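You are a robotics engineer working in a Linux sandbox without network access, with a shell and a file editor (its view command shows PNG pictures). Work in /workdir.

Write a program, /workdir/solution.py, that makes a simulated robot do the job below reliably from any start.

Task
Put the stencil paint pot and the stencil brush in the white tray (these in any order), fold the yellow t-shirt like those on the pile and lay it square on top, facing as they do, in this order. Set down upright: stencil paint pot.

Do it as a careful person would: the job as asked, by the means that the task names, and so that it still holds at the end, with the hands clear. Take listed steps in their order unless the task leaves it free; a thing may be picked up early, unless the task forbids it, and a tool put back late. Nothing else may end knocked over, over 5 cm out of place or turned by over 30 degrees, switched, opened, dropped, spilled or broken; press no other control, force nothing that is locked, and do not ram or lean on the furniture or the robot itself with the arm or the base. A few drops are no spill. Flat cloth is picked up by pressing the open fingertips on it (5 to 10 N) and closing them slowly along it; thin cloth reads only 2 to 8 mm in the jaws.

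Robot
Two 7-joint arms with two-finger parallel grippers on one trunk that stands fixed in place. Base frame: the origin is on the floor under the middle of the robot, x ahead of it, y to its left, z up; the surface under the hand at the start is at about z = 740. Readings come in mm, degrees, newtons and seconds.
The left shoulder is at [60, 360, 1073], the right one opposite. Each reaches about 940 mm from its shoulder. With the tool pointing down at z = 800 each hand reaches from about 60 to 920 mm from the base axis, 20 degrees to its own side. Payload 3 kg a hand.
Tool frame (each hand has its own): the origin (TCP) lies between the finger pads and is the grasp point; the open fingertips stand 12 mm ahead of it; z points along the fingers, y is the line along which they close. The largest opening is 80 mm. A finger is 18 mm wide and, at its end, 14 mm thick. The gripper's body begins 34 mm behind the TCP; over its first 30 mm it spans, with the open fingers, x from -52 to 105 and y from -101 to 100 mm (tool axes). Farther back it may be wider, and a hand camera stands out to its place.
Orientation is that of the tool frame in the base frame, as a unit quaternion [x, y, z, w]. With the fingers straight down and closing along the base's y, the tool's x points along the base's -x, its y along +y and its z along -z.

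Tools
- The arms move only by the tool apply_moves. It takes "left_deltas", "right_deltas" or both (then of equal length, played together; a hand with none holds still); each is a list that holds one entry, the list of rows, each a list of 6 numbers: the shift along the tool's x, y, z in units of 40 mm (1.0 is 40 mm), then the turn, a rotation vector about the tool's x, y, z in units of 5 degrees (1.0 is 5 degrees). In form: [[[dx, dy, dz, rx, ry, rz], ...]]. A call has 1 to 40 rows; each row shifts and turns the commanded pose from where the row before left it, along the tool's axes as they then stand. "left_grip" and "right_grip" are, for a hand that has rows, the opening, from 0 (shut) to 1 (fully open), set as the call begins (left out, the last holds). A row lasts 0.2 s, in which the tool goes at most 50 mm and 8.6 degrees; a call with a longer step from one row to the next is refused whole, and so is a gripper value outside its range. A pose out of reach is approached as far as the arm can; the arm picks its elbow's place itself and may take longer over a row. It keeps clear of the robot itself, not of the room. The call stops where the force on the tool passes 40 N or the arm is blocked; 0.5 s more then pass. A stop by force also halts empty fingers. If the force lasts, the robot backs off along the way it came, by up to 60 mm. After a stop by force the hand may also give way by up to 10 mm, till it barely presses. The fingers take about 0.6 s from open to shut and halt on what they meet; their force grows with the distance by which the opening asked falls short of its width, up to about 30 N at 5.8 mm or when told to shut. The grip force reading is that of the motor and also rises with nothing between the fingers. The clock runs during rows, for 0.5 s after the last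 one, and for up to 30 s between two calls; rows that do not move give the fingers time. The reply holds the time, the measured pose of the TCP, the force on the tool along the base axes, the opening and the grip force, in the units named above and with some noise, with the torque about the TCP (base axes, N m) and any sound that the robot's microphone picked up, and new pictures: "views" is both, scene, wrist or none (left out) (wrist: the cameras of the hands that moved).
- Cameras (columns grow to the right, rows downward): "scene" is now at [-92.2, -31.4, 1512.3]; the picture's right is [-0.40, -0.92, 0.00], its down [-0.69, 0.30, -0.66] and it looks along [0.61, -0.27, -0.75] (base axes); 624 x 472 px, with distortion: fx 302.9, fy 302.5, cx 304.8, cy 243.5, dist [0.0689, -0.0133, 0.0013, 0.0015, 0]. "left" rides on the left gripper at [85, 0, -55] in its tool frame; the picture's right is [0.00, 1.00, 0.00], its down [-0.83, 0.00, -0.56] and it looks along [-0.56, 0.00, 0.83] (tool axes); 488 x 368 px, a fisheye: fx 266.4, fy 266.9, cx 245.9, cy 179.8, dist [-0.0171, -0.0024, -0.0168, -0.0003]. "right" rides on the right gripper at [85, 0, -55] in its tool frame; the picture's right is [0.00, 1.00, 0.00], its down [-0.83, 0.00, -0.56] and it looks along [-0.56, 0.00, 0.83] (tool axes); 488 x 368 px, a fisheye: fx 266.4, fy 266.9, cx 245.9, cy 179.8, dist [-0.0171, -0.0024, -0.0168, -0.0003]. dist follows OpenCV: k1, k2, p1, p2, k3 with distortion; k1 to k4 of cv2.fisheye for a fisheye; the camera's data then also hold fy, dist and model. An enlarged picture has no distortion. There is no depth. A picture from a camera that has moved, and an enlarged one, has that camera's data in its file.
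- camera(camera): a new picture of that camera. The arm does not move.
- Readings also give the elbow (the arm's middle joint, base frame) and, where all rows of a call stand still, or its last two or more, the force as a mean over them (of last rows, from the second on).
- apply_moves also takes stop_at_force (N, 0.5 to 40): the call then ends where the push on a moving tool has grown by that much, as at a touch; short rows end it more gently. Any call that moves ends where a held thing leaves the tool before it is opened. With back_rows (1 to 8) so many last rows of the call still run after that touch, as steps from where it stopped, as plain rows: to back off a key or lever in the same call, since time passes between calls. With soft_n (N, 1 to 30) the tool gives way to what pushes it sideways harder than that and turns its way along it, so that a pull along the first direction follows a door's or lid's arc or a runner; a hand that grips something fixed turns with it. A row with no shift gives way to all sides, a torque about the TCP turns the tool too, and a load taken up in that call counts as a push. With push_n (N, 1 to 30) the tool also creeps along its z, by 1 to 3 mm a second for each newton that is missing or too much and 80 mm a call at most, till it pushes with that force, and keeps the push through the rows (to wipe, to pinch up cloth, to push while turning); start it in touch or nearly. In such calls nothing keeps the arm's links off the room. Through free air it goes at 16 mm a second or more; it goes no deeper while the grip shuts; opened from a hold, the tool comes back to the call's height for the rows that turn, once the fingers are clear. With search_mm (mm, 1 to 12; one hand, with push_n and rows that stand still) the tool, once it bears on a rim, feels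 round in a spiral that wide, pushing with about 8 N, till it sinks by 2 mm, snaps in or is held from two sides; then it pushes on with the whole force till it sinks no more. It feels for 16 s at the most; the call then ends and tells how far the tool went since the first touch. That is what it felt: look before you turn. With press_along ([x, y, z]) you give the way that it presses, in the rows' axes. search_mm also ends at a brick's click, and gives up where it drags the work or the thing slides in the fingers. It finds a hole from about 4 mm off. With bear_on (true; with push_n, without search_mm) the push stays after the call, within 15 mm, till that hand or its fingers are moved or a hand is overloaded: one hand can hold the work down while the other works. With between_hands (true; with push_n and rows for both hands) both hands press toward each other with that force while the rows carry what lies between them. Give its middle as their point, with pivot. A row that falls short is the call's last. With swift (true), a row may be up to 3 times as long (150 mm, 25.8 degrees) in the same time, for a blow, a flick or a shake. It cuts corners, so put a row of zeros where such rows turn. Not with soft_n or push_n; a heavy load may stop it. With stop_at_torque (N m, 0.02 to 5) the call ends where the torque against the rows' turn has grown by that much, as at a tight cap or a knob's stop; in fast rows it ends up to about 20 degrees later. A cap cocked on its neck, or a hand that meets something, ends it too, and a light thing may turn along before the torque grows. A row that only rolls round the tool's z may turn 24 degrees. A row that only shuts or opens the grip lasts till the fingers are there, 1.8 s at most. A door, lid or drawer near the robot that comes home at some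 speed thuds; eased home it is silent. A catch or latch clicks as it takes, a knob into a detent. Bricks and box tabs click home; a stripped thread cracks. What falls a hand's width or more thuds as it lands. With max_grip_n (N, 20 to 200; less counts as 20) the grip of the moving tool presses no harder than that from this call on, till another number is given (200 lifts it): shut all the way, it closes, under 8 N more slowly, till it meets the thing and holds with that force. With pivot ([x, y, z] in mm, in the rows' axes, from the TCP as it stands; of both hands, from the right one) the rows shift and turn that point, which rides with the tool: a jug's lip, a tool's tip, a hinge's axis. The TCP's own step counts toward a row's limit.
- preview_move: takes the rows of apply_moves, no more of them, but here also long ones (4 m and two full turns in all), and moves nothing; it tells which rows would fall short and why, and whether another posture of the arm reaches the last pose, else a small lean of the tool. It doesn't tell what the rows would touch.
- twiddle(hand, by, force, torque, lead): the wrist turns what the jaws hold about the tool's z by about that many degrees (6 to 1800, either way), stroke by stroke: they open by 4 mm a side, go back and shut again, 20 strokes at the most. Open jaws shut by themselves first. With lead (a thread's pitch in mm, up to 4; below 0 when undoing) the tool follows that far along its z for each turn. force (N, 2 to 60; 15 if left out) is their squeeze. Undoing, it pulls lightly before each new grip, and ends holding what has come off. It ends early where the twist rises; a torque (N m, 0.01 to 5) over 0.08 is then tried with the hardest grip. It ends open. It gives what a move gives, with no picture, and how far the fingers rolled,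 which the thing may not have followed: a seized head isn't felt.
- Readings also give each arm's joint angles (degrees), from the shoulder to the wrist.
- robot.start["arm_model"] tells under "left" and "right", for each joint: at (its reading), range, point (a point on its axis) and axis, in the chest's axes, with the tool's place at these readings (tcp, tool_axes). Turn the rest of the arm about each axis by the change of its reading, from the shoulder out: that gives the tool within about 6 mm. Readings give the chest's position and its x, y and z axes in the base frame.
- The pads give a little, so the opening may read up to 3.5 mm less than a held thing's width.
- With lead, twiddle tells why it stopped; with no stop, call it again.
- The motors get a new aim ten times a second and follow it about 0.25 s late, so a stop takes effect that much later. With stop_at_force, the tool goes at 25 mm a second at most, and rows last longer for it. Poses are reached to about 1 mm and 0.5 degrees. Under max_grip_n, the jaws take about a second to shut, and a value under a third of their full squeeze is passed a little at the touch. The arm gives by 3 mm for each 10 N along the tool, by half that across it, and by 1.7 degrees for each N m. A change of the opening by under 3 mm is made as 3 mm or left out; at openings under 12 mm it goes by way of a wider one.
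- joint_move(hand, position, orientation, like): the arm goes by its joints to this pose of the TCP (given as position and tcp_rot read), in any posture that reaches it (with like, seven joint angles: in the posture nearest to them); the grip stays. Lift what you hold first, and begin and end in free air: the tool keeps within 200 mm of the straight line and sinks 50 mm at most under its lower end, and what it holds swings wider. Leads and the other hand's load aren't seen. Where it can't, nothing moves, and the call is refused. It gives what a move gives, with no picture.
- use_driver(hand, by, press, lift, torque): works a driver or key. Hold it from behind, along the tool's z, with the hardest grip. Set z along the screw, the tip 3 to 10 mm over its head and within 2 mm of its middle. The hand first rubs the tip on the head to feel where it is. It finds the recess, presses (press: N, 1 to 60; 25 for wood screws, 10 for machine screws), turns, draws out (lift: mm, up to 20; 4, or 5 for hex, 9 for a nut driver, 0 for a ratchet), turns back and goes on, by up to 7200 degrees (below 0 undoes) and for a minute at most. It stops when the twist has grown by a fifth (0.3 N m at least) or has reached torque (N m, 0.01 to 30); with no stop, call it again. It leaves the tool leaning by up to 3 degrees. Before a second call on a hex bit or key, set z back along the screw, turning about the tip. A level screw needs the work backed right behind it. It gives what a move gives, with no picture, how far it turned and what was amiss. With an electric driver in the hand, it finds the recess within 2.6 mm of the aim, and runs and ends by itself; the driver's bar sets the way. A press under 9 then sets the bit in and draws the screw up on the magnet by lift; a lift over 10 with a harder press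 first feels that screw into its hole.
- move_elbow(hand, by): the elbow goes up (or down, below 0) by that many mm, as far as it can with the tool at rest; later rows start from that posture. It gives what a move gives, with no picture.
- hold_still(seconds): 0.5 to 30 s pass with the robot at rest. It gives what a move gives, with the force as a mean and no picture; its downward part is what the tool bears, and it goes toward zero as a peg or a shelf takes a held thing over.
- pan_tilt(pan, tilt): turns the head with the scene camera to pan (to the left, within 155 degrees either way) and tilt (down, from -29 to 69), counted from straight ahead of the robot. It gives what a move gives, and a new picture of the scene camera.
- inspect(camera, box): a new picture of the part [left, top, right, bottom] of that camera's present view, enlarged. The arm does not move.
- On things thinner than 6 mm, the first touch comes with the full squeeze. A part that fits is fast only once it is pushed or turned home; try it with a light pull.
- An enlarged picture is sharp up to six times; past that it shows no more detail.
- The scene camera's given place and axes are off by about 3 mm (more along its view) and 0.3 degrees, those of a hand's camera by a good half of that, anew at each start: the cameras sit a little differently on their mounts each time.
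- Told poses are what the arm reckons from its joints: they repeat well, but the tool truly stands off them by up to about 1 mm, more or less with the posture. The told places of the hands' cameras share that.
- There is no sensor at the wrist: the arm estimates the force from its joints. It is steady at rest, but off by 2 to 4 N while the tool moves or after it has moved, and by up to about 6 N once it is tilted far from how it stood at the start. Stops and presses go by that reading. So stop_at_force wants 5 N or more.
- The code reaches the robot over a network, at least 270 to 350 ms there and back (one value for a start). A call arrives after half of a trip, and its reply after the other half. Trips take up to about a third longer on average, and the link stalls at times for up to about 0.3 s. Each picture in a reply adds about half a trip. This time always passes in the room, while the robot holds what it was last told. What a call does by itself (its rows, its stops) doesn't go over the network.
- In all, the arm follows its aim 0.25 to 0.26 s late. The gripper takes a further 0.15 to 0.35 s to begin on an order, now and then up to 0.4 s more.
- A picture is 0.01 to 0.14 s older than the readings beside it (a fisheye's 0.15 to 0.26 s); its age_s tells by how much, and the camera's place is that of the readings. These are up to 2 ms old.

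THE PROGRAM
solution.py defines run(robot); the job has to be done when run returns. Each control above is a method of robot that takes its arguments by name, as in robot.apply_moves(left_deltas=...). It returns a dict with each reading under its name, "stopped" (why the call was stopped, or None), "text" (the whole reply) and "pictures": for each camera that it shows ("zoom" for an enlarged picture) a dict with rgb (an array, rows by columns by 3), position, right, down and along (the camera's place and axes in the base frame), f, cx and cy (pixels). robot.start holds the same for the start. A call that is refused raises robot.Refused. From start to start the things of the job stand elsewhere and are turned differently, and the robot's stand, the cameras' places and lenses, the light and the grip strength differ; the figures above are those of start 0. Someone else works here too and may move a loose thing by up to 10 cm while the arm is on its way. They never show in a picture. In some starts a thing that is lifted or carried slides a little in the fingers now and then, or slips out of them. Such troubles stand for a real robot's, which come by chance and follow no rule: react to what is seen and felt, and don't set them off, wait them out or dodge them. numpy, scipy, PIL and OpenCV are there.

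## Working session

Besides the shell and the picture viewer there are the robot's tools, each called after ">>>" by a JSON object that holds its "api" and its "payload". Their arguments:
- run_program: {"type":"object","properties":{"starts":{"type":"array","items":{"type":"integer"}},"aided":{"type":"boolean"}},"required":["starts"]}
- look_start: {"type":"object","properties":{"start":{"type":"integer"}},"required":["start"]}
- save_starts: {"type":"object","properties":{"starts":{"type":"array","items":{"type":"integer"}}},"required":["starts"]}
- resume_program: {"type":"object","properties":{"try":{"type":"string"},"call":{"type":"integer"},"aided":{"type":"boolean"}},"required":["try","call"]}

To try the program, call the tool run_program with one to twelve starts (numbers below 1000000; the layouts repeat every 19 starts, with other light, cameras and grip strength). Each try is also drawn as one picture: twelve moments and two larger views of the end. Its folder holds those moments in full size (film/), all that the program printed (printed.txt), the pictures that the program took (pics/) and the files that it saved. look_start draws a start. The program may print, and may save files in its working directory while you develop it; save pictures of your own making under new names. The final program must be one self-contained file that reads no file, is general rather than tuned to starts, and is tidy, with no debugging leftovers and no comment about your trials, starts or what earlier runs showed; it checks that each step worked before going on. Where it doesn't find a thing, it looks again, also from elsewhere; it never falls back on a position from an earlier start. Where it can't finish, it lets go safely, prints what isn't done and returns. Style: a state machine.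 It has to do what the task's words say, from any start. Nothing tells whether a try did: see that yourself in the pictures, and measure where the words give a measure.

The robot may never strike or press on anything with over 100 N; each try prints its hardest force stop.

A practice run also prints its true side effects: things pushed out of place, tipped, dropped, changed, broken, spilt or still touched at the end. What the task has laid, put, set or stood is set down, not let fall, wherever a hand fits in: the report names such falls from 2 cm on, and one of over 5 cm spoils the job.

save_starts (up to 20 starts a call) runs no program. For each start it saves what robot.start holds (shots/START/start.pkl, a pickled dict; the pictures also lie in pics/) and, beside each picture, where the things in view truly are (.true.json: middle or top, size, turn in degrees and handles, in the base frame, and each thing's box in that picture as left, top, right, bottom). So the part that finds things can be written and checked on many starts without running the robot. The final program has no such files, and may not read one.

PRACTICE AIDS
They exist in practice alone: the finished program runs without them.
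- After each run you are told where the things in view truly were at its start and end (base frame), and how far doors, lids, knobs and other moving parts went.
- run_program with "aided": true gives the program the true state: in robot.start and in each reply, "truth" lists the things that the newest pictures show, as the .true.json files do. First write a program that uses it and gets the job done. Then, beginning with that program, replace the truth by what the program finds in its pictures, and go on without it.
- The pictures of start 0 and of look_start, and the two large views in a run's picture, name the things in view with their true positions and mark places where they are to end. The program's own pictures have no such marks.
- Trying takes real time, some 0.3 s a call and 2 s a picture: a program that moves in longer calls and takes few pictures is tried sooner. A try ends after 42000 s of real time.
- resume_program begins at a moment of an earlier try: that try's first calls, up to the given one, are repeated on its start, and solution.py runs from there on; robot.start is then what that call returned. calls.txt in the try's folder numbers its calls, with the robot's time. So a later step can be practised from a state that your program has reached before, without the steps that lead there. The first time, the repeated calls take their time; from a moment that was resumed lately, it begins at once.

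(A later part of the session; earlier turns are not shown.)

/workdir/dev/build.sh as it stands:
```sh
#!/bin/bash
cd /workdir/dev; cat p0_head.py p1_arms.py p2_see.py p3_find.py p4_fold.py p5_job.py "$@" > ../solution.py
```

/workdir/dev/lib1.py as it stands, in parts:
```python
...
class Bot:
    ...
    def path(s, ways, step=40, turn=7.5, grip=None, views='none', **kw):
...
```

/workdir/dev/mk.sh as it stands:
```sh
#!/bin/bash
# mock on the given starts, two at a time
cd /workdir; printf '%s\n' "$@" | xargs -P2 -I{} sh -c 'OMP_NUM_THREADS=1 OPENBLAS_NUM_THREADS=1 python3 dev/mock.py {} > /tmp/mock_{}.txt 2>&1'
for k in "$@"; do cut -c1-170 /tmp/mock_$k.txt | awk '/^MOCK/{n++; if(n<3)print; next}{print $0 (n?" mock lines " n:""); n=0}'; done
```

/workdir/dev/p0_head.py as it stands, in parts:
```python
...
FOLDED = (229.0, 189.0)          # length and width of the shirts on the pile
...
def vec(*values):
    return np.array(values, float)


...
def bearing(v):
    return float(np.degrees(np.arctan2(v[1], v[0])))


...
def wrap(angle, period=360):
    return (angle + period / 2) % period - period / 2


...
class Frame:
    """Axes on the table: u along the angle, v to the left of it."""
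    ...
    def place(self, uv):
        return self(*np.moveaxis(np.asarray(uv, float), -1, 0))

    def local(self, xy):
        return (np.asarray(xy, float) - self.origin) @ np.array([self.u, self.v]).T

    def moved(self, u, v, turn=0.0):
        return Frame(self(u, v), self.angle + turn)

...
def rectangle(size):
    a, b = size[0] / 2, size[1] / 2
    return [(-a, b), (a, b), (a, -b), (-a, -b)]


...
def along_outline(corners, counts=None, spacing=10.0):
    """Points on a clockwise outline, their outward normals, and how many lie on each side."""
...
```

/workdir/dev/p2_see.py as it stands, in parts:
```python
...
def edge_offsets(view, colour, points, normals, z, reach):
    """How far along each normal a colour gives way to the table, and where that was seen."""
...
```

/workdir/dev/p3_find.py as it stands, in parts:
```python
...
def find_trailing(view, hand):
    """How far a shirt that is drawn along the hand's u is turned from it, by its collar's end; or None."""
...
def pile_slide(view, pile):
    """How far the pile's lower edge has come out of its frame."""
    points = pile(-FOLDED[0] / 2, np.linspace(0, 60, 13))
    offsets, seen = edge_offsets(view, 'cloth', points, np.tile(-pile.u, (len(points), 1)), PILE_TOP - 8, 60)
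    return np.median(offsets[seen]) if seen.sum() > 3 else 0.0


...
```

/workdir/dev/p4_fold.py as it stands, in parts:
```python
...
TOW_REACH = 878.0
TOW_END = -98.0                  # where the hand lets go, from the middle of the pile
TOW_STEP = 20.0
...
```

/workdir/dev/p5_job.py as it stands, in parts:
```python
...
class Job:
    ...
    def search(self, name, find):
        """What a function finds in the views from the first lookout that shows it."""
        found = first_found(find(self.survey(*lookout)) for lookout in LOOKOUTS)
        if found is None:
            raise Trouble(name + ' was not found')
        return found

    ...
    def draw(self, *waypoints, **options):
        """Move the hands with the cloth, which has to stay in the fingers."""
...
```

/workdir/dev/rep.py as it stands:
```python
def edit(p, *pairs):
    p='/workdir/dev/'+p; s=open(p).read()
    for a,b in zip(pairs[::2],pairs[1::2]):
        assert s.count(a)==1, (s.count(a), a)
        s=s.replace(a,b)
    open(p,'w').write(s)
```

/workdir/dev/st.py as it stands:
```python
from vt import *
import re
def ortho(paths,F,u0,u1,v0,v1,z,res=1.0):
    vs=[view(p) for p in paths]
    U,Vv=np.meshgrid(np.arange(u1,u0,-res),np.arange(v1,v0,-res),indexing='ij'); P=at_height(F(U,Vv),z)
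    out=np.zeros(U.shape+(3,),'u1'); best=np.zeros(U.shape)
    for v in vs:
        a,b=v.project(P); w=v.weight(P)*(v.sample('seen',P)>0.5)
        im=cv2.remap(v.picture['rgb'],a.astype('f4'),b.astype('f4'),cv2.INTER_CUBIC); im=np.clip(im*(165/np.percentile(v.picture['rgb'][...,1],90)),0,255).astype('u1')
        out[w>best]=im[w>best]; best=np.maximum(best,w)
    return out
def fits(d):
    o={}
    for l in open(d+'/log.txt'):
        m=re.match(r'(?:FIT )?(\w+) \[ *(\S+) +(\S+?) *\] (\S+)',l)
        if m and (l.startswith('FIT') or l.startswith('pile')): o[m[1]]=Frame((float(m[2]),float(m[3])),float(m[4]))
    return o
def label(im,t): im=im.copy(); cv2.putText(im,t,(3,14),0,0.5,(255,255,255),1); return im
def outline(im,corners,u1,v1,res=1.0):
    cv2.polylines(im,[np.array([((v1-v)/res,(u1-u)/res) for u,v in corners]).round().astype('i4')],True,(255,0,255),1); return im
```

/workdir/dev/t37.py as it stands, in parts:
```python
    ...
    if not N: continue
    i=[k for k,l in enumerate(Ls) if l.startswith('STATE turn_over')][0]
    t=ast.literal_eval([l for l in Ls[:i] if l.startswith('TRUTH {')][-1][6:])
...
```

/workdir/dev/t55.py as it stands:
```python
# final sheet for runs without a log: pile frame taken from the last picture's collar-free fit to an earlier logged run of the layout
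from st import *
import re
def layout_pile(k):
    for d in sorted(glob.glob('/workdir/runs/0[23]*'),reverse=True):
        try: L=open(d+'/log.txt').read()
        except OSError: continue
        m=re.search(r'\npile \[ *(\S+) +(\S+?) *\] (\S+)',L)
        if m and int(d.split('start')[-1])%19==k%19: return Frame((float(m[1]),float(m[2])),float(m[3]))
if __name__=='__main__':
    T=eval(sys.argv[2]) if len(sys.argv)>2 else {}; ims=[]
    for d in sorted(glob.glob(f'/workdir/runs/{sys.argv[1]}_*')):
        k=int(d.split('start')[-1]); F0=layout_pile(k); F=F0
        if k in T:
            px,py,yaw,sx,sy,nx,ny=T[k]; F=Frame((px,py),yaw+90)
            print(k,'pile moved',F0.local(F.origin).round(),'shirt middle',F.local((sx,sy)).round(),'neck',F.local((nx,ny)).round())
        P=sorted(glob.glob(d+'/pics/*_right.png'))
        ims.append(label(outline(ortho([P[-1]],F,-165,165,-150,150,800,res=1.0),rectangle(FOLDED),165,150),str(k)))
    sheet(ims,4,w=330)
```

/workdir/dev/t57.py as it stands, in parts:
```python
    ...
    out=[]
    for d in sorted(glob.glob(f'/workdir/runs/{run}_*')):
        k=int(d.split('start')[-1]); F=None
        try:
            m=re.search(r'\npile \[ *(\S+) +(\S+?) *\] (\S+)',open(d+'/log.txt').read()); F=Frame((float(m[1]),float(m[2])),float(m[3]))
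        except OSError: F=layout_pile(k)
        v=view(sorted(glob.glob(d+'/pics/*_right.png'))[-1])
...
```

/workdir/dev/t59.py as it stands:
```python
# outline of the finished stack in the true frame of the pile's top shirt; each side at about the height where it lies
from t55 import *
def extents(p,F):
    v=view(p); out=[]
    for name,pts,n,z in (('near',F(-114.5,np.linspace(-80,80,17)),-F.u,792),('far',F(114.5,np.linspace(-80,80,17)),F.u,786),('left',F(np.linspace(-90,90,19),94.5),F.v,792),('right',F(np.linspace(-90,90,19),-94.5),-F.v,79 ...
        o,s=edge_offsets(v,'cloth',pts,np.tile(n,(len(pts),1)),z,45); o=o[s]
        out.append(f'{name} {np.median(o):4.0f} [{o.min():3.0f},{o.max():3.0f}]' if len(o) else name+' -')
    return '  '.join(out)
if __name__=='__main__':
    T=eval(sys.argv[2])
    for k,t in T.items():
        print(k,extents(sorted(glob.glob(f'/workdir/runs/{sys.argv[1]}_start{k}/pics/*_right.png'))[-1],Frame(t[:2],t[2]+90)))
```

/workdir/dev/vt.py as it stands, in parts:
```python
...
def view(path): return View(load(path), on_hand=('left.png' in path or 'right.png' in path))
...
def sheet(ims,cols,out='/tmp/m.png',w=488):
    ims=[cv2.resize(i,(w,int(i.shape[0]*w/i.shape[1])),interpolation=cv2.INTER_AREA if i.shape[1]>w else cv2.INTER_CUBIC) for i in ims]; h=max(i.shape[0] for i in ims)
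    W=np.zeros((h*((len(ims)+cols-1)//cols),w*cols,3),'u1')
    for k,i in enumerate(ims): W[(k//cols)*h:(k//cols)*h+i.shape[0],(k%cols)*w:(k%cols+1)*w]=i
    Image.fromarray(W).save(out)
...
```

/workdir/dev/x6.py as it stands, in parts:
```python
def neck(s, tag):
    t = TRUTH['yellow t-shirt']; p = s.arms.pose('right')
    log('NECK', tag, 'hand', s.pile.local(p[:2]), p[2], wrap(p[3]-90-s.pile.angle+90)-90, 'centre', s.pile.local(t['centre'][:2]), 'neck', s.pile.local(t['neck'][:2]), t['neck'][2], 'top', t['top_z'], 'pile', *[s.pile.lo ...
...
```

View /tmp/m.png

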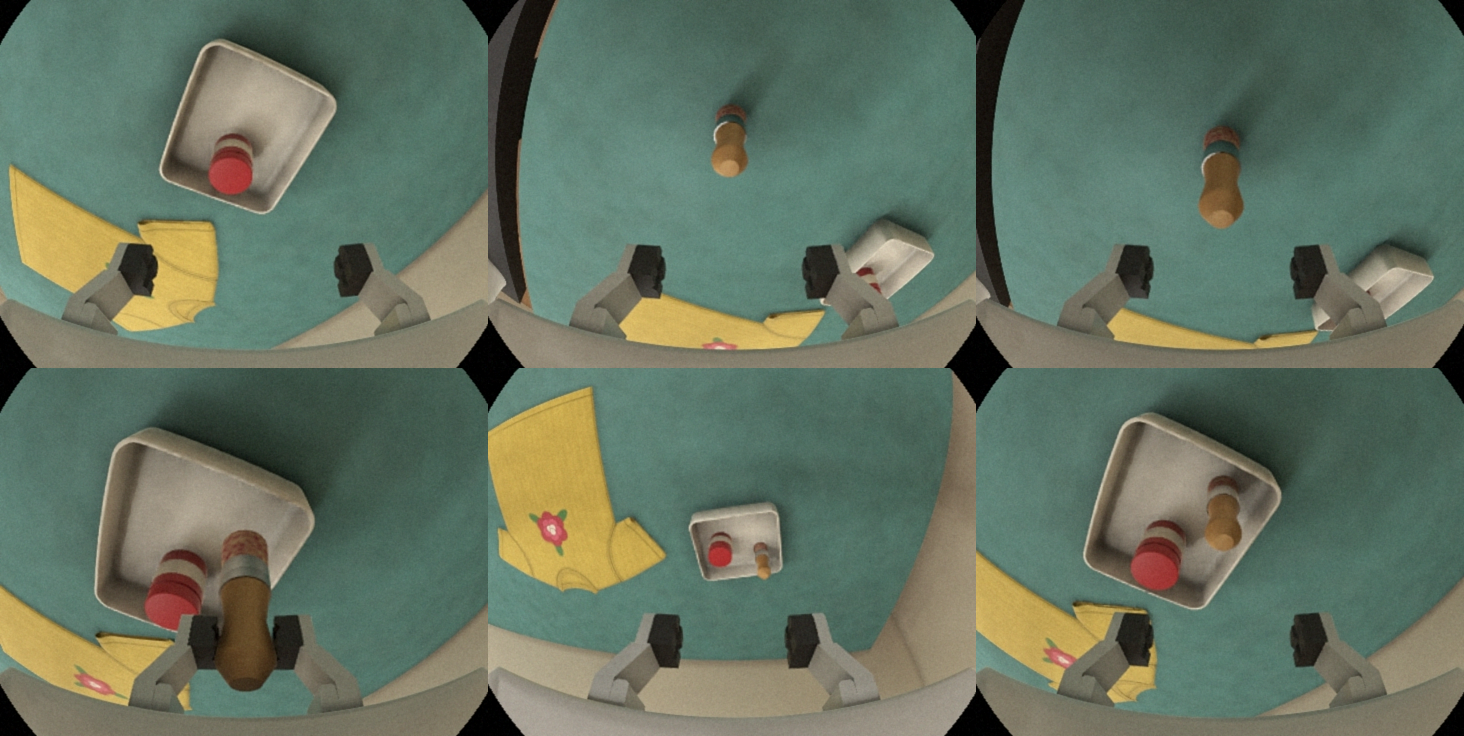

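```bash
cd /workdir/dev; cat > t60.py <<'E'
from t59 import *
import ast
rows=[]
for run in ('030','031','034'):
  for d in sorted(glob.glob(f'/workdir/runs/{run}_*')):
    L=open(d+'/log.txt').read(); k=int(d.split('start')[-1])
    m=re.search(r'\npile \[ *(\S+) +(\S+?) *\] (\S+)',L); H=Frame((float(m[1]),float(m[2])),float(m[3]))
    T=[ast.literal_eval(l[6:]) for l in L.split('\n') if l.startswith('TRUTH {')]
    num=r'\[ *(\S+) +(\S+?) *\]'
    if run=='034':
        m=re.findall(r'PILES check '+num+r' \S+ '+num,L)[-1]; top=vec(float(m[2]),float(m[3]))
    else:
        m=re.search(r'NECK end.*pile '+num,L)
        if not m: continue
        P=re.findall(r'\npile '+num+r' (\S+)',L)[-1]; H=Frame((float(P[0]),float(P[1])),float(P[2])); top=vec(float(m[1]),float(m[2]))
    F=H.moved(*top); neck=F.local(T[-1]['neck'][:2])
    i=L.index('STATE turn_over'); fits_=re.findall(r'fit '+num+r' (\S+) '+num,L[:i]); size=float(fits_[-1][3])
    pk=Frame((float(fits_[-1][0]),float(fits_[-1][1])),float(fits_[-1][2]))
    tn=[ast.literal_eval(l[6:]) for l in L[:i].split('\n') if l.startswith('TRUTH {')][-1]['neck']
    pin=re.findall(r'\| r (\S+) (\S+) (\S+) .*?gap (\S+)',L[i:])[:4]
    hold=vec(float(pin[2][0]),float(pin[2][1])); gap=float(pin[3][3])
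    slid=[float(x) for x in re.findall(r'SLID (\S+)',L)]
    lifted=max(slid[:6])>7
    v=view(sorted(glob.glob(d+'/pics/*_right.png'))[-1]); e=[]
    for pts,n,z in ((F(-114.5,np.linspace(-80,80,17)),-F.u,792),(F(114.5,np.linspace(-80,80,17)),F.u,786)):
        o,s=edge_offsets(v,'cloth',pts,np.tile(n,(17,1)),z,45); e+= [np.median(o[s]),o[s].max()]
    rows.append([k,size,(np.array(tn[:2])-hold)@pk.u,gap,lifted,neck[0],*e]); print(*np.round(rows[-1],1))
R=np.array(rows,float); R=R[R[:,4]==0]
print('mean',R[:,5:].mean(0).round(1),'sd',R[:,5:].std(0).round(1),'max',R[:,5:].max(0))
print(np.corrcoef(R[:,[1,2,3,5,6,8]].T).round(2))
E
python3 t60.py
```

```text
200.0 222.9 198.3 44.7 0.0 109.5 -1.0 2.0 -5.0 4.0
201.0 226.4 203.9 44.4 0.0 119.0 -4.0 -2.0 -3.0 2.0
202.0 220.3 198.6 44.8 1.0 88.4 9.0 14.0 -16.0 -7.0
203.0 222.1 203.0 44.7 0.0 108.2 5.0 8.0 -5.0 0.0
204.0 225.3 202.9 44.6 1.0 119.2 -3.0 0.0 1.0 5.0
205.0 224.4 200.9 45.0 0.0 109.9 0.0 6.0 -3.0 4.0
206.0 226.5 204.0 44.8 0.0 120.1 -4.0 -2.0 0.0 9.0
207.0 220.9 198.6 44.9 0.0 115.4 0.0 5.0 -2.0 4.0
208.0 222.0 197.4 44.9 0.0 96.4 11.0 15.0 -19.0 -2.0
209.0 218.3 193.8 44.5 0.0 109.3 -3.0 -1.0 -2.0 5.0
215.0 218.6 196.5 44.8 0.0 104.2 4.0 7.0 -6.0 1.0
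221.0 221.1 196.1 45.2 0.0 107.7 0.0 4.0 -5.0 3.0
227.0 222.0 198.7 45.1 0.0 97.1 6.0 12.0 -15.0 -4.0
228.0 222.3 203.0 45.0 0.0 111.0 2.0 8.0 -5.0 4.0
231.0 222.9 201.9 44.5 0.0 97.3 12.0 15.0 -15.0 -5.0
234.0 222.8 199.9 45.0 0.0 112.6 2.0 7.0 -2.0 5.0
250.0 220.4 200.6 45.0 0.0 105.9 6.0 8.0 -9.0 0.0
253.0 222.1 202.6 45.0 0.0 120.1 -3.0 -1.0 1.0 9.0
269.0 223.6 201.8 44.6 0.0 112.7 -1.0 2.0 -2.0 7.0
272.0 223.9 202.7 44.8 0.0 118.6 0.0 2.0 -1.0 6.0
288.0 227.0 208.1 44.9 0.0 115.0 -1.0 4.0 0.0 6.0
291.0 223.4 201.8 44.6 0.0 110.2 1.0 5.0 -3.0 2.0
307.0 223.4 202.6 44.8 0.0 115.0 -6.0 -4.0 0.0 7.0
332.0 220.8 197.9 44.9 1.0 106.8 4.0 9.0 -6.0 3.0
333.0 221.6 198.6 44.9 0.0 110.4 -2.0 -1.0 -0.5 13.0
334.0 221.5 198.0 45.0 0.0 105.0 1.0 6.0 -8.0 0.0
335.0 224.1 206.5 45.0 0.0 114.8 -3.0 -1.0 0.0 9.0
336.0 221.0 201.8 45.0 1.0 108.1 8.0 10.0 -6.0 2.0
337.0 224.0 201.9 44.8 0.0 110.7 -1.0 4.0 -6.0 1.0
338.0 223.1 197.4 45.0 1.0 106.8 5.0 10.0 -5.0 6.0
339.0 225.3 203.8 44.9 1.0 117.5 -2.0 0.0 -1.0 8.0
340.0 227.5 204.6 45.0 0.0 112.2 1.0 5.0 0.0 9.0
341.0 223.9 200.8 45.0 1.0 106.9 0.0 5.0 -4.0 3.0
342.0 220.3 197.4 44.9 0.0 104.1 -1.0 4.0 -6.0 4.0
343.0 219.2 194.5 44.9 0.0 97.5 7.0 10.0 -11.0 1.0
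mean [109.6   1.    4.5  -4.7   3.7] sd [6.7 4.3 4.9 5.  4.1] max [120.12068478  12.          15.           1.          13.        ]
[[ 1.    0.84 -0.09  0.53 -0.32  0.38]
 [ 0.84  1.   -0.07  0.58 -0.28  0.44]
 [-0.09 -0.07  1.   -0.12  0.07 -0.04]
 [ 0.53  0.58 -0.12  1.   -0.82  0.9 ]
 [-0.32 -0.28  0.07 -0.82  1.   -0.86]
 [ 0.38  0.44 -0.04  0.9  -0.86  1.  ]]
```

```bash
cd /workdir/dev; python3 - <<'E'
from rep import edit
edit('p4_fold.py',"TOW_END = -98.0  ","TOW_END = -100.0 ")
E
./build.sh; cp ../solution.py old/solution_037.py; diff old/solution_036.py ../solution.py; ./mk.sh 356 361
```

```text
823c823
< TOW_END = -98.0                  # where the hand lets go, from the middle of the pile
---
> TOW_END = -100.0                 # where the hand lets go, from the middle of the pile
Stopping: the t-shirt does not lie square on the pile
Not done: lay the t-shirt square on the pile
start 356 calls 106 t 221 elbow y (373, 67, 1399) z (1127, 35, 'right')
Stopping: the t-shirt does not lie square on the pile
Not done: lay the t-shirt square on the pile
start 361 calls 103 t 215 elbow y (390, 63, 1398) z (1078, 80, 'right')
```

>>> {"api": "run_program", "payload": {"starts": [356,357,358,359,360,361,362,363,364,365,366,367]}}

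```text
start 356: the program ran to its end; ended at 260 s after 101 calls; force stops 0; side effects: none; picture: runs/037_start356/film.png
truly, at the start (base frame, mm): stencil paint pot middle [637.0, -23.0, 766.0], turned 65.0 degrees; white tray inside top [681.0, 295.0, 744.0], turned -145.0 degrees; stencil brush middle [486.0, -1.0, 782.0], turned 99.0 degrees; yellow t-shirt middle [672.0, -275.0, 742.0], its own corners (two of the hem, then the upper outer ends) [[417.0, -148.0, 742.0], [470.0, -476.0, 742.0], [826.0, -505.0, 743.0], [745.0, -7.0, 743.0]], the middle of its top edge [872.0, -242.0, 742.0], 100% lying open; white tray middle [681.0, 295.0, 760.0], turned -145.0 degrees
truly, at the end (base frame, mm): stencil paint pot middle [653.0, 276.0, 770.0], turned 63.0 degrees; stencil brush middle [696.0, 343.0, 786.0], turned 103.0 degrees; yellow t-shirt middle [527.0, -646.0, 793.0], its own corners (two of the hem, then the upper outer ends) [[593.0, -577.0, 787.0], [623.0, -649.0, 792.0], [531.0, -596.0, 791.0], [595.0, -679.0, 812.0]], the middle of its top edge [635.0, -590.0, 779.0], 29% lying open; folded yellow t-shirt middle [526.0, -639.0, 771.0], turned -61.0 degrees; folded yellow t-shirt middle [540.0, -631.0, 750.0], turned -65.0 degrees; white tray middle [681.0, 295.0, 760.0], turned -145.0 degrees
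Done.

start 357: the program ran to its end; ended at 245 s after 99 calls; force stops 0; side effects: none; picture: runs/037_start357/film.png
truly, at the start (base frame, mm): stencil paint pot middle [534.0, 64.0, 766.0], turned -176.0 degrees; white tray inside top [826.0, 153.0, 744.0], turned -79.0 degrees; stencil brush middle [494.0, 182.0, 782.0], turned -126.0 degrees; yellow t-shirt middle [729.0, -266.0, 742.0], its own corners (two of the hem, then the upper outer ends) [[520.0, -72.0, 742.0], [479.0, -402.0, 742.0], [812.0, -530.0, 743.0], [874.0, -30.0, 743.0]], the middle of its top edge [930.0, -291.0, 742.0], 100% lying open
truly, at the end (base frame, mm): stencil paint pot middle [824.0, 135.0, 770.0], turned 140.0 degrees; white tray inside top [826.0, 153.0, 744.0], turned -79.0 degrees; stencil brush middle [839.0, 196.0, 786.0], turned -119.0 degrees; yellow t-shirt middle [686.0, -697.0, 794.0], its own corners (two of the hem, then the upper outer ends) [[772.0, -626.0, 787.0], [787.0, -701.0, 790.0], [702.0, -666.0, 789.0], [742.0, -742.0, 800.0]], the middle of its top edge [794.0, -659.0, 783.0], 28% lying open; folded yellow t-shirt middle [688.0, -691.0, 771.0], turned -73.0 degrees; folded yellow t-shirt middle [698.0, -679.0, 750.0], turned -76.0 degrees
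Done.

start 358: the program ran to its end; ended at 254 s after 99 calls; force stops 0; side effects: none; picture: runs/037_start358/film.png
truly, at the start (base frame, mm): stencil paint pot middle [534.0, -41.0, 766.0], turned -77.0 degrees; white tray inside top [646.0, 127.0, 744.0], turned -155.0 degrees; stencil brush middle [706.0, -57.0, 782.0], turned -21.0 degrees; yellow t-shirt middle [753.0, -383.0, 742.0], its own corners (two of the hem, then the upper outer ends) [[507.0, -239.0, 742.0], [538.0, -567.0, 741.0], [891.0, -624.0, 743.0], [844.0, -122.0, 743.0]], the middle of its top edge [955.0, -365.0, 742.0], 100% lying open; white tray middle [646.0, 127.0, 760.0], turned -155.0 degrees
truly, at the end (base frame, mm): stencil paint pot middle [614.0, 111.0, 770.0], turned -74.0 degrees; white tray inside top [646.0, 127.0, 744.0], turned -155.0 degrees; stencil brush middle [670.0, 173.0, 786.0], turned -25.0 degrees; yellow t-shirt middle [608.0, -661.0, 794.0], its own corners (two of the hem, then the upper outer ends) [[716.0, -648.0, 784.0], [680.0, -728.0, 792.0], [653.0, -634.0, 793.0], [624.0, -737.0, 805.0]], the middle of its top edge [725.0, -693.0, 783.0], 28% lying open; folded yellow t-shirt middle [618.0, -662.0, 771.0], turned -105.0 degrees; folded yellow t-shirt middle [627.0, -661.0, 750.0], turned -107.0 degrees; white tray middle [646.0, 127.0, 760.0], turned -155.0 degrees
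Done.

start 359: the program ran to its end; ended at 263 s after 104 calls; force stops 0; side effects: none; picture: runs/037_start359/film.png
truly, at the start (base frame, mm): stencil paint pot middle [592.0, 118.0, 766.0], turned -104.0 degrees; white tray inside top [744.0, 296.0, 744.0], turned 160.0 degrees; stencil brush middle [514.0, 212.0, 782.0], turned -119.0 degrees; yellow t-shirt middle [681.0, -260.0, 742.0], its own corners (two of the hem, then the upper outer ends) [[433.0, -120.0, 742.0], [469.0, -451.0, 742.0], [823.0, -498.0, 743.0], [767.0, 3.0, 743.0]], the middle of its top edge [883.0, -238.0, 742.0], 100% lying open; white tray middle [744.0, 296.0, 760.0], turned 160.0 degrees
truly, at the end (base frame, mm): stencil paint pot middle [775.0, 285.0, 770.0], turned -112.0 degrees; white tray inside top [744.0, 296.0, 744.0], turned 160.0 degrees; stencil brush middle [717.0, 340.0, 786.0], turned -121.0 degrees; yellow t-shirt middle [661.0, -656.0, 794.0], its own corners (two of the hem, then the upper outer ends) [[729.0, -583.0, 791.0], [759.0, -630.0, 789.0], [663.0, -614.0, 796.0], [720.0, -696.0, 795.0]], the middle of its top edge [767.0, -598.0, 783.0], 27% lying open; folded yellow t-shirt middle [682.0, -657.0, 771.0], turned -71.0 degrees; folded yellow t-shirt middle [693.0, -646.0, 750.0], turned -75.0 degrees; white tray middle [744.0, 296.0, 760.0], turned 160.0 degrees
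Done.

start 360: the program ran to its end; ended at 246 s after 102 calls; force stops 0; side effects: none; picture: runs/037_start360/film.png
truly, at the start (base frame, mm): stencil paint pot middle [571.0, 301.0, 766.0], turned -41.0 degrees; white tray inside top [774.0, 205.0, 744.0], turned -103.0 degrees; stencil brush middle [494.0, 78.0, 782.0], turned 169.0 degrees; yellow t-shirt middle [689.0, -230.0, 742.0], its own corners (two of the hem, then the upper outer ends) [[460.0, -61.0, 742.0], [456.0, -394.0, 742.0], [801.0, -483.0, 743.0], [807.0, 21.0, 743.0]], the middle of its top edge [892.0, -232.0, 742.0], 100% lying open; folded yellow t-shirt middle [583.0, -522.0, 771.0], turned -91.0 degrees; folded yellow t-shirt middle [593.0, -520.0, 750.0], turned -93.0 degrees; white tray middle [774.0, 205.0, 760.0], turned -103.0 degrees
truly, at the end (base frame, mm): stencil paint pot middle [770.0, 169.0, 770.0], turned -48.0 degrees; white tray inside top [774.0, 205.0, 744.0], turned -103.0 degrees; stencil brush middle [755.0, 251.0, 786.0], turned 175.0 degrees; yellow t-shirt middle [568.0, -514.0, 794.0], its own corners (two of the hem, then the upper outer ends) [[660.0, -466.0, 794.0], [668.0, -547.0, 792.0], [592.0, -462.0, 797.0], [607.0, -581.0, 800.0]], the middle of its top edge [684.0, -512.0, 783.0], 26% lying open; folded yellow t-shirt middle [583.0, -522.0, 771.0], turned -91.0 degrees; folded yellow t-shirt middle [593.0, -520.0, 750.0], turned -93.0 degrees; white tray middle [774.0, 205.0, 760.0], turned -103.0 degrees
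Done.

start 361: the program ran to its end; ended at 243 s after 98 calls; force stops 0; side effects: none; picture: runs/037_start361/film.png
truly, at the start (base frame, mm): stencil paint pot middle [577.0, 28.0, 766.0], turned 112.0 degrees; white tray inside top [755.0, 34.0, 744.0], turned -117.0 degrees; stencil brush middle [429.0, -153.0, 782.0], turned -145.0 degrees; yellow t-shirt middle [660.0, -396.0, 742.0], its own corners (two of the hem, then the upper outer ends) [[423.0, -236.0, 742.0], [433.0, -569.0, 742.0], [781.0, -645.0, 743.0], [767.0, -140.0, 743.0]], the middle of its top edge [862.0, -390.0, 742.0], 100% lying open; white tray middle [755.0, 34.0, 760.0], turned -117.0 degrees
truly, at the end (base frame, mm): stencil paint pot middle [744.0, 3.0, 770.0], turned 104.0 degrees; white tray inside top [755.0, 34.0, 744.0], turned -117.0 degrees; stencil brush middle [747.0, 82.0, 786.0], turned -146.0 degrees; yellow t-shirt middle [562.0, -793.0, 794.0], its own corners (two of the hem, then the upper outer ends) [[661.0, -791.0, 787.0], [646.0, -857.0, 791.0], [582.0, -770.0, 789.0], [575.0, -870.0, 808.0]], the middle of its top edge [671.0, -831.0, 783.0], 27% lying open; folded yellow t-shirt middle [572.0, -803.0, 771.0], turned -112.0 degrees; folded yellow t-shirt middle [581.0, -799.0, 750.0], turned -115.0 degrees
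Done.

start 362: the program ran to its end; ended at 259 s after 102 calls; force stops 0; side effects: none; picture: runs/037_start362/film.png
truly, at the start (base frame, mm): stencil paint pot middle [467.0, 76.0, 766.0], turned 13.0 degrees; white tray inside top [764.0, 139.0, 744.0], turned -107.0 degrees; stencil brush middle [599.0, 117.0, 782.0], turned 178.0 degrees; yellow t-shirt middle [671.0, -240.0, 742.0], its own corners (two of the hem, then the upper outer ends) [[408.0, -131.0, 742.0], [484.0, -455.0, 742.0], [840.0, -460.0, 743.0], [725.0, 32.0, 743.0]], the middle of its top edge [869.0, -194.0, 742.0], 100% lying open; white tray middle [764.0, 139.0, 760.0], turned -107.0 degrees
truly, at the end (base frame, mm): stencil paint pot middle [758.0, 106.0, 770.0], turned 15.0 degrees; white tray inside top [764.0, 139.0, 744.0], turned -107.0 degrees; stencil brush middle [749.0, 185.0, 786.0], turned -175.0 degrees; yellow t-shirt middle [534.0, -586.0, 794.0], its own corners (two of the hem, then the upper outer ends) [[639.0, -601.0, 792.0], [598.0, -662.0, 793.0], [562.0, -562.0, 791.0], [540.0, -655.0, 798.0]], the middle of its top edge [640.0, -627.0, 783.0], 28% lying open; folded yellow t-shirt middle [540.0, -589.0, 771.0], turned -115.0 degrees; folded yellow t-shirt middle [550.0, -585.0, 750.0], turned -118.0 degrees; white tray middle [764.0, 139.0, 760.0], turned -107.0 degrees
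Done.

start 363: the program ran to its end; ended at 250 s after 100 calls; force stops 0; side effects: none; picture: runs/037_start363/film.png
truly, at the start (base frame, mm): stencil paint pot middle [426.0, 58.0, 766.0], turned -70.0 degrees; white tray inside top [802.0, 237.0, 744.0], turned -57.0 degrees; stencil brush middle [573.0, 248.0, 782.0], turned -64.0 degrees; yellow t-shirt middle [731.0, -197.0, 742.0], its own corners (two of the hem, then the upper outer ends) [[465.0, -95.0, 742.0], [550.0, -417.0, 742.0], [906.0, -412.0, 743.0], [777.0, 76.0, 743.0]], the middle of its top edge [927.0, -145.0, 742.0], 100% lying open; white tray middle [802.0, 237.0, 760.0], turned -57.0 degrees
truly, at the end (base frame, mm): stencil paint pot middle [823.0, 210.0, 770.0], turned -70.0 degrees; white tray inside top [802.0, 237.0, 744.0], turned -57.0 degrees; stencil brush middle [807.0, 287.0, 786.0], turned -62.0 degrees; yellow t-shirt middle [601.0, -669.0, 793.0], its own corners (two of the hem, then the upper outer ends) [[697.0, -661.0, 788.0], [674.0, -730.0, 790.0], [627.0, -651.0, 792.0], [630.0, -739.0, 797.0]], the middle of its top edge [721.0, -691.0, 782.0], 29% lying open; folded yellow t-shirt middle [610.0, -667.0, 771.0], turned -104.0 degrees; folded yellow t-shirt middle [620.0, -667.0, 750.0], turned -107.0 degrees; white tray middle [802.0, 237.0, 760.0], turned -57.0 degrees
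Done.

start 364: the program ran to its end; ended at 321 s after 126 calls; force stops 0; side effects: none; picture: runs/037_start364/film.png
truly, at the start (base frame, mm): stencil paint pot middle [471.0, 50.0, 766.0], turned -8.0 degrees; white tray inside top [819.0, 114.0, 744.0], turned -71.0 degrees; stencil brush middle [609.0, 90.0, 782.0], turned -15.0 degrees; yellow t-shirt middle [678.0, -316.0, 742.0], its own corners (two of the hem, then the upper outer ends) [[430.0, -176.0, 742.0], [466.0, -507.0, 742.0], [820.0, -554.0, 743.0], [764.0, -53.0, 743.0]], the middle of its top edge [880.0, -294.0, 742.0], 100% lying open; white tray middle [819.0, 114.0, 760.0], turned -71.0 degrees
truly, at the end (base frame, mm): stencil paint pot middle [810.0, 77.0, 770.0], turned -79.0 degrees; white tray inside top [819.0, 114.0, 744.0], turned -71.0 degrees; stencil brush middle [833.0, 159.0, 786.0], turned -22.0 degrees; yellow t-shirt middle [773.0, -738.0, 793.0], its own corners (two of the hem, then the upper outer ends) [[864.0, -712.0, 789.0], [858.0, -788.0, 792.0], [803.0, -713.0, 788.0], [817.0, -800.0, 807.0]], the middle of its top edge [895.0, -748.0, 782.0], 30% lying open; folded yellow t-shirt middle [781.0, -737.0, 771.0], turned -92.0 degrees; folded yellow t-shirt middle [791.0, -736.0, 750.0], turned -95.0 degrees
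Setback: the stencil paint pot slipped from the fingers
Setback: the stencil paint pot slipped from the fingers
Setback: the stencil paint pot is no longer where it was seen
Done.

start 365: the program ran to its end; ended at 280 s after 111 calls; force stops 0; side effects: none; picture: runs/037_start365/film.png
truly, at the start (base frame, mm): stencil paint pot middle [642.0, 60.0, 766.0], turned -145.0 degrees; white tray inside top [805.0, 196.0, 744.0], turned -98.0 degrees; stencil brush middle [578.0, 274.0, 782.0], turned -46.0 degrees; yellow t-shirt middle [657.0, -246.0, 742.0], its own corners (two of the hem, then the upper outer ends) [[425.0, -80.0, 742.0], [426.0, -413.0, 742.0], [772.0, -498.0, 743.0], [771.0, 7.0, 743.0]], the middle of its top edge [860.0, -245.0, 742.0], 100% lying open; white tray middle [805.0, 196.0, 760.0], turned -98.0 degrees
truly, at the end (base frame, mm): stencil paint pot middle [804.0, 163.0, 770.0], turned -151.0 degrees; white tray inside top [805.0, 196.0, 744.0], turned -98.0 degrees; stencil brush middle [838.0, 231.0, 786.0], turned -49.0 degrees; yellow t-shirt middle [674.0, -746.0, 794.0], its own corners (two of the hem, then the upper outer ends) [[741.0, -666.0, 785.0], [783.0, -763.0, 788.0], [665.0, -693.0, 790.0], [738.0, -795.0, 798.0]], the middle of its top edge [792.0, -709.0, 783.0], 28% lying open; folded yellow t-shirt middle [695.0, -744.0, 771.0], turned -59.0 degrees; folded yellow t-shirt middle [691.0, -727.0, 750.0], turned -59.0 degrees; white tray middle [805.0, 196.0, 760.0], turned -98.0 degrees
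Stopping: the t-shirt does not lie square on the pile
Not done: lay the t-shirt square on the pile

start 366: the program ran to its end; ended at 244 s after 101 calls; force stops 0; side effects: none; picture: runs/037_start366/film.png
truly, at the start (base frame, mm): stencil paint pot middle [559.0, 22.0, 766.0], turned 111.0 degrees; white tray inside top [725.0, 159.0, 744.0], turned -73.0 degrees; stencil brush middle [583.0, 368.0, 782.0], turned -22.0 degrees; yellow t-shirt middle [788.0, -217.0, 742.0], its own corners (two of the hem, then the upper outer ends) [[534.0, -88.0, 742.0], [585.0, -417.0, 742.0], [940.0, -448.0, 743.0], [862.0, 50.0, 743.0]], the middle of its top edge [989.0, -186.0, 742.0], 100% lying open; white tray middle [725.0, 159.0, 760.0], turned -73.0 degrees
truly, at the end (base frame, mm): stencil paint pot middle [737.0, 125.0, 770.0], turned 112.0 degrees; white tray inside top [725.0, 159.0, 744.0], turned -73.0 degrees; stencil brush middle [744.0, 207.0, 786.0], turned -25.0 degrees; yellow t-shirt middle [615.0, -536.0, 794.0], its own corners (two of the hem, then the upper outer ends) [[711.0, -500.0, 788.0], [696.0, -596.0, 789.0], [651.0, -494.0, 795.0], [641.0, -606.0, 800.0]], the middle of its top edge [732.0, -553.0, 783.0], 28% lying open; folded yellow t-shirt middle [624.0, -537.0, 771.0], turned -100.0 degrees; folded yellow t-shirt middle [634.0, -539.0, 750.0], turned -103.0 degrees; white tray middle [725.0, 159.0, 760.0], turned -73.0 degrees
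Done.

start 367: the program ran to its end; ended at 275 s after 103 calls; force stops 0; side effects: none; picture: runs/037_start367/film.png
truly, at the start (base frame, mm): stencil paint pot middle [473.0, 173.0, 766.0], turned -66.0 degrees; white tray inside top [731.0, 85.0, 744.0], turned -172.0 degrees; stencil brush middle [592.0, 1.0, 782.0], turned 94.0 degrees; yellow t-shirt middle [687.0, -309.0, 742.0], its own corners (two of the hem, then the upper outer ends) [[444.0, -161.0, 742.0], [469.0, -493.0, 742.0], [821.0, -552.0, 743.0], [783.0, -49.0, 743.0]], the middle of its top edge [890.0, -294.0, 742.0], 100% lying open; white tray middle [731.0, 85.0, 760.0], turned -172.0 degrees
truly, at the end (base frame, mm): stencil paint pot middle [700.0, 78.0, 770.0], turned -65.0 degrees; white tray inside top [731.0, 85.0, 744.0], turned -172.0 degrees; stencil brush middle [767.0, 119.0, 786.0], turned 90.0 degrees; yellow t-shirt middle [726.0, -769.0, 793.0], its own corners (two of the hem, then the upper outer ends) [[827.0, -743.0, 783.0], [791.0, -848.0, 788.0], [769.0, -733.0, 791.0], [754.0, -839.0, 798.0]], the middle of its top edge [846.0, -795.0, 776.0], 29% lying open; folded yellow t-shirt middle [729.0, -769.0, 771.0], turned -103.0 degrees; folded yellow t-shirt middle [739.0, -770.0, 750.0], turned -106.0 degrees; white tray middle [731.0, 85.0, 760.0], turned -172.0 degrees
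Done.
```

```bash
cd /workdir/dev; rm -f /tmp/m.png; T="{356:(526,-639,-61,527,-646,635,-590),357:(688,-691,-73,686,-697,794,-659),358:(618,-662,-105,608,-661,725,-693),359:(682,-657,-71,661,-656,767,-598),360:(583,-522,-91,568,-514,684,-512),361:(572,-803,-112,562,-793,671,-831),362:(540,-589,-115,534,-586,640,-627),363:(610,-667,-104,601,-669,721,-691),364:(781,-737,-92,773,-738,895,-748),365:(695,-744,-59,674,-746,792,-709),366:(624,-537,-100,615,-536,732,-553),367:(729,-769,-103,726,-769,846,-795)}"; python3 t55.py 037 "$T"; python3 t59.py 037 "$T"
```

```text
356 pile moved [-11.   2.] shirt middle [-3. -7.] neck [119. -10.]
357 pile moved [-3.  2.] shirt middle [-4. -5.] neck [111.  -0.]
358 pile moved [-0. -3.] shirt middle [-10.  -2.] neck [111.  -2.]
359 pile moved [-4.  1.] shirt middle [-20.   8.] neck [100.  28.]
360 pile moved [-2. -3.] shirt middle [-15.   8.] neck [101.  12.]
361 pile moved [-3. -3.] shirt middle [-13.   6.] neck [102.  11.]
362 pile moved [-5. -3.] shirt middle [-7.  0.] neck [107.   8.]
363 pile moved [-3. -3.] shirt middle [-8. -4.] neck [114.   4.]
364 pile moved [-4. -6.] shirt middle [-8. -1.] neck [114.  -7.]
365 pile moved [ -3. -17.] shirt middle [-19.   9.] neck [101. -20.]
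366 pile moved [ 2. -4.] shirt middle [-9. -1.] neck [109.   3.]
367 pile moved [-1. -4.] shirt middle [-3. -1.] neck [120.   1.]
356 near   -4 [-15, -2]  far   -0 [ -3, 11]  left   -9 [-13, -3]  right    8 [  5,  9]
357 near   -1 [-15,  1]  far   -6 [ -9,  1]  left   -3 [ -7,  1]  right    7 [  1,  9]
358 near   -1 [-17,  1]  far   -2 [ -9,  3]  left   -2 [ -8,  2]  right   -3 [ -8,  8]
359 near   15 [ -4, 18]  far  -19 [-37, -5]  left    6 [ -5, 14]  right   -8 [-33,  3]
360 near    6 [-10, 10]  far  -13 [-32, -2]  left    9 [ -2, 12]  right   -8 [-28, -6]
361 near    6 [ -7,  8]  far  -13 [-33, -2]  left    1 [ -6,  7]  right   -5 [-19, -4]
362 near   -3 [ -9,  2]  far   -3 [ -8,  5]  left    7 [  2,  8]  right   -2 [ -6,  0]
363 near    3 [ -4,  8]  far   -4 [ -6,  2]  left    1 [ -1,  4]  right    5 [ -1,  6]
364 near   -4 [-11, -2]  far    0 [ -5,  5]  left    1 [ -7,  6]  right    3 [ -9,  7]
365 near   14 [ -1, 17]  far  -15 [-30,  1]  left   12 [-18, 23]  right   -9 [-18,  0]
366 near    2 [ -7,  7]  far   -6 [-10,  1]  left    0 [ -5,  2]  right   -2 [ -8,  0]
367 near   -3 [ -9,  2]  far   -5 [ -8,  0]  left    2 [ -1,  4]  right   -2 [-11,  8]
```

View /tmp/m.png

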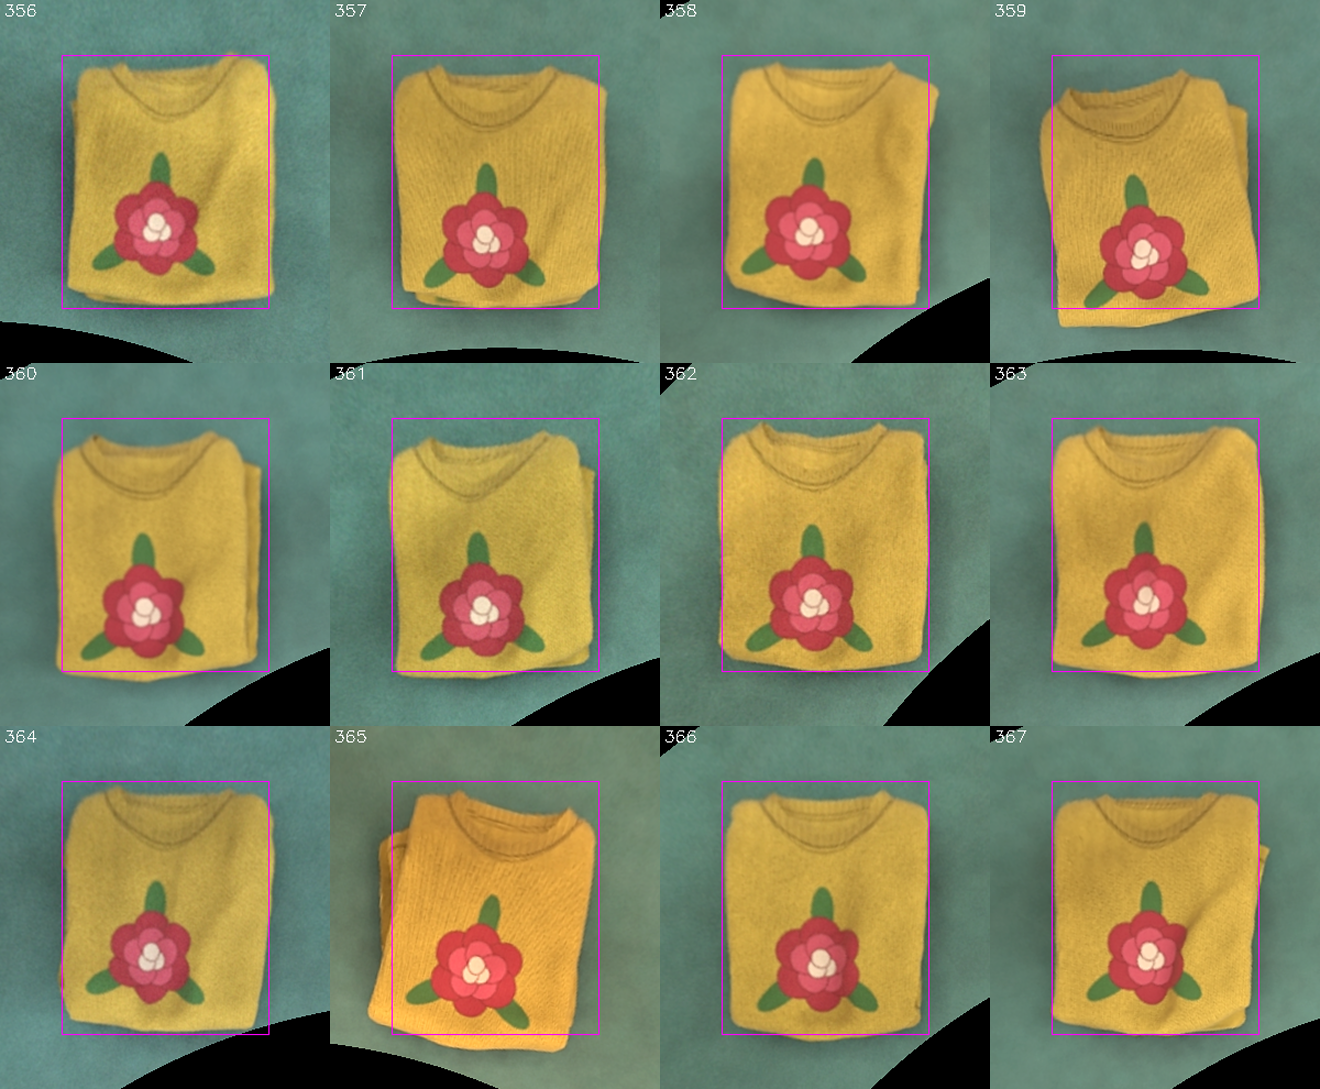

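```bash
cd /workdir/dev; cat > t61.py <<'E'
# the right wrist's pictures from the roll on, with the hand's place in the pile's first frame
from t55 import *
ims=[]
for k in sys.argv[2:]:
    d=glob.glob(f'/workdir/runs/{sys.argv[1]}_start{k}')[0]; F=layout_pile(int(k)); P=sorted(glob.glob(d+'/pics/*_right.png'))
    S=[]
    for p in P[::-1]:
        v=view(p); R=np.array([v.picture[a] for a in ('right','down','along')]); X=-0.829*R[1]-0.559*R[2]; Z=-0.559*R[1]+0.829*R[2]; tcp=v.position-85*X+55*Z
        if tcp[2]>1000 and any(s[2][2]<1000 for s in S): S.append((p,v,tcp,X)); break
        S.append((p,v,tcp,X))
    for p,v,tcp,X in S[::-1]:
        yaw=bearing(-X); hand=Frame(tcp[:2],yaw-90)
        t=f'{k} {F.local(tcp[:2]).round().astype(int)} z{tcp[2]:.0f} a{wrap(hand.angle-F.angle+180):.0f} sl{pile_slide(v,F):.0f}'
        print(t, 'trail', find_trailing(v,hand) if tcp[2]<1000 else '')
        ims.append(label(draw(v,along_outline(F.place(rectangle(FOLDED)))[0],782),t))
    print([os.path.basename(p) for p in sorted(glob.glob(d+'/pics/*_left.png'))[-2:]], os.path.basename(S[-2][0]))
sheet(ims[:24],4,w=366)
E
rm -f /tmp/m.png; python3 t61.py 037 365; sed -n '/^def find_trailing/,/^def pile_slide/p' p3_find.py
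```

```text
365 [139 621] z1026 a139 sl0 trail 
365 [239 332] z821 a104 sl0 trail None
365 [ 94 -30] z848 a39 sl0 trail -25.5
365 [21 24] z848 a13 sl0 trail -19.5
365 [ 1 28] z844 a7 sl14 trail -15.0
365 [-4 28] z884 a7 sl42 trail -10.5
365 [-22  26] z918 a6 sl58 trail -12.0
365 [-36  25] z919 a6 sl60 trail -12.0
365 [-57  23] z914 a3 sl60 trail -4.5
365 [-77  15] z909 a1 sl60 trail -3.0
365 [-97   8] z905 a1 sl60 trail -1.5
365 [-118    4] z897 a-0 sl60 trail None
365 [-137    4] z888 a-0 sl60 trail None
365 [-96  15] z1050 a74 sl0 trail 
365 [-41  12] z1051 a78 sl15 trail 
def find_trailing(view, hand):
    """How far a shirt that is drawn along the hand's u is turned from it, by its collar's end; or None."""
    half = [(-60, 98), (-12, 94), (-2, 66), (10, 52), (-4, 22)]
    points, normals, counts = along_outline(half + mirrored(half), spacing=6)
    points, normals = points[:-counts[-1]], normals[:-counts[-1]]
    guesses = list(itertools.product(np.arange(-45, 21, 1.5), np.arange(130, 215, 3), (-10, -4, 2)))
    ends = [hand.moved(0, 0, 180 + turn).moved(distance, 0, skew) for turn, distance, skew in guesses]
    inner, outer = (at_height([end.place(points + d * normals) for end in ends], TABLE + 4) for d in (-5, 5))
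    score = (view.sample('cloth', inner) * view.sample('table', outer)).mean(1)
    return guesses[score.argmax()][0] if score.max() > 0.42 else None


def pile_slide(view, pile):Traceback (most recent call last):
  File "/workdir/dev/t61.py", line 16, in <module>
    print([os.path.basename(p) for p in sorted(glob.glob(d+'/pics/*_left.png'))[-2:]], os.path.basename(S[-2][0]))
           ^^
NameError: name 'os' is not defined. Did you forget to import 'os'?
```

View /tmp/m.png

```text
The path /tmp/m.png does not exist. Please provide a valid path.
```

```bash
cd /workdir/dev; sed -i 's/^from t55 import \*/from t55 import *\nimport os/' t61.py; rm -f /tmp/m.png; python3 t61.py 037 365 359 | tail -13
```

```text
['074_left.png', '084_left.png'] 109_right.png
359 [ 21 577] z1026 a149 sl0 trail 
359 [210 329] z819 a122 sl0 trail 0.0
359 [ 90 -33] z846 a41 sl0 trail None
359 [17  3] z848 a13 sl0 trail None
359 [-4  9] z843 a7 sl2 trail None
359 [-26   9] z839 a4 sl2 trail None
359 [-44   6] z835 a2 sl2 trail None
359 [-64   2] z830 a1 sl2 trail None
359 [-85  -1] z822 a0 sl3 trail None
359 [-105    0] z813 a-0 sl3 trail None
359 [-45  -2] z1050 a92 sl23 trail 
['083_left.png', '112_left.png'] 109_right.png
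```

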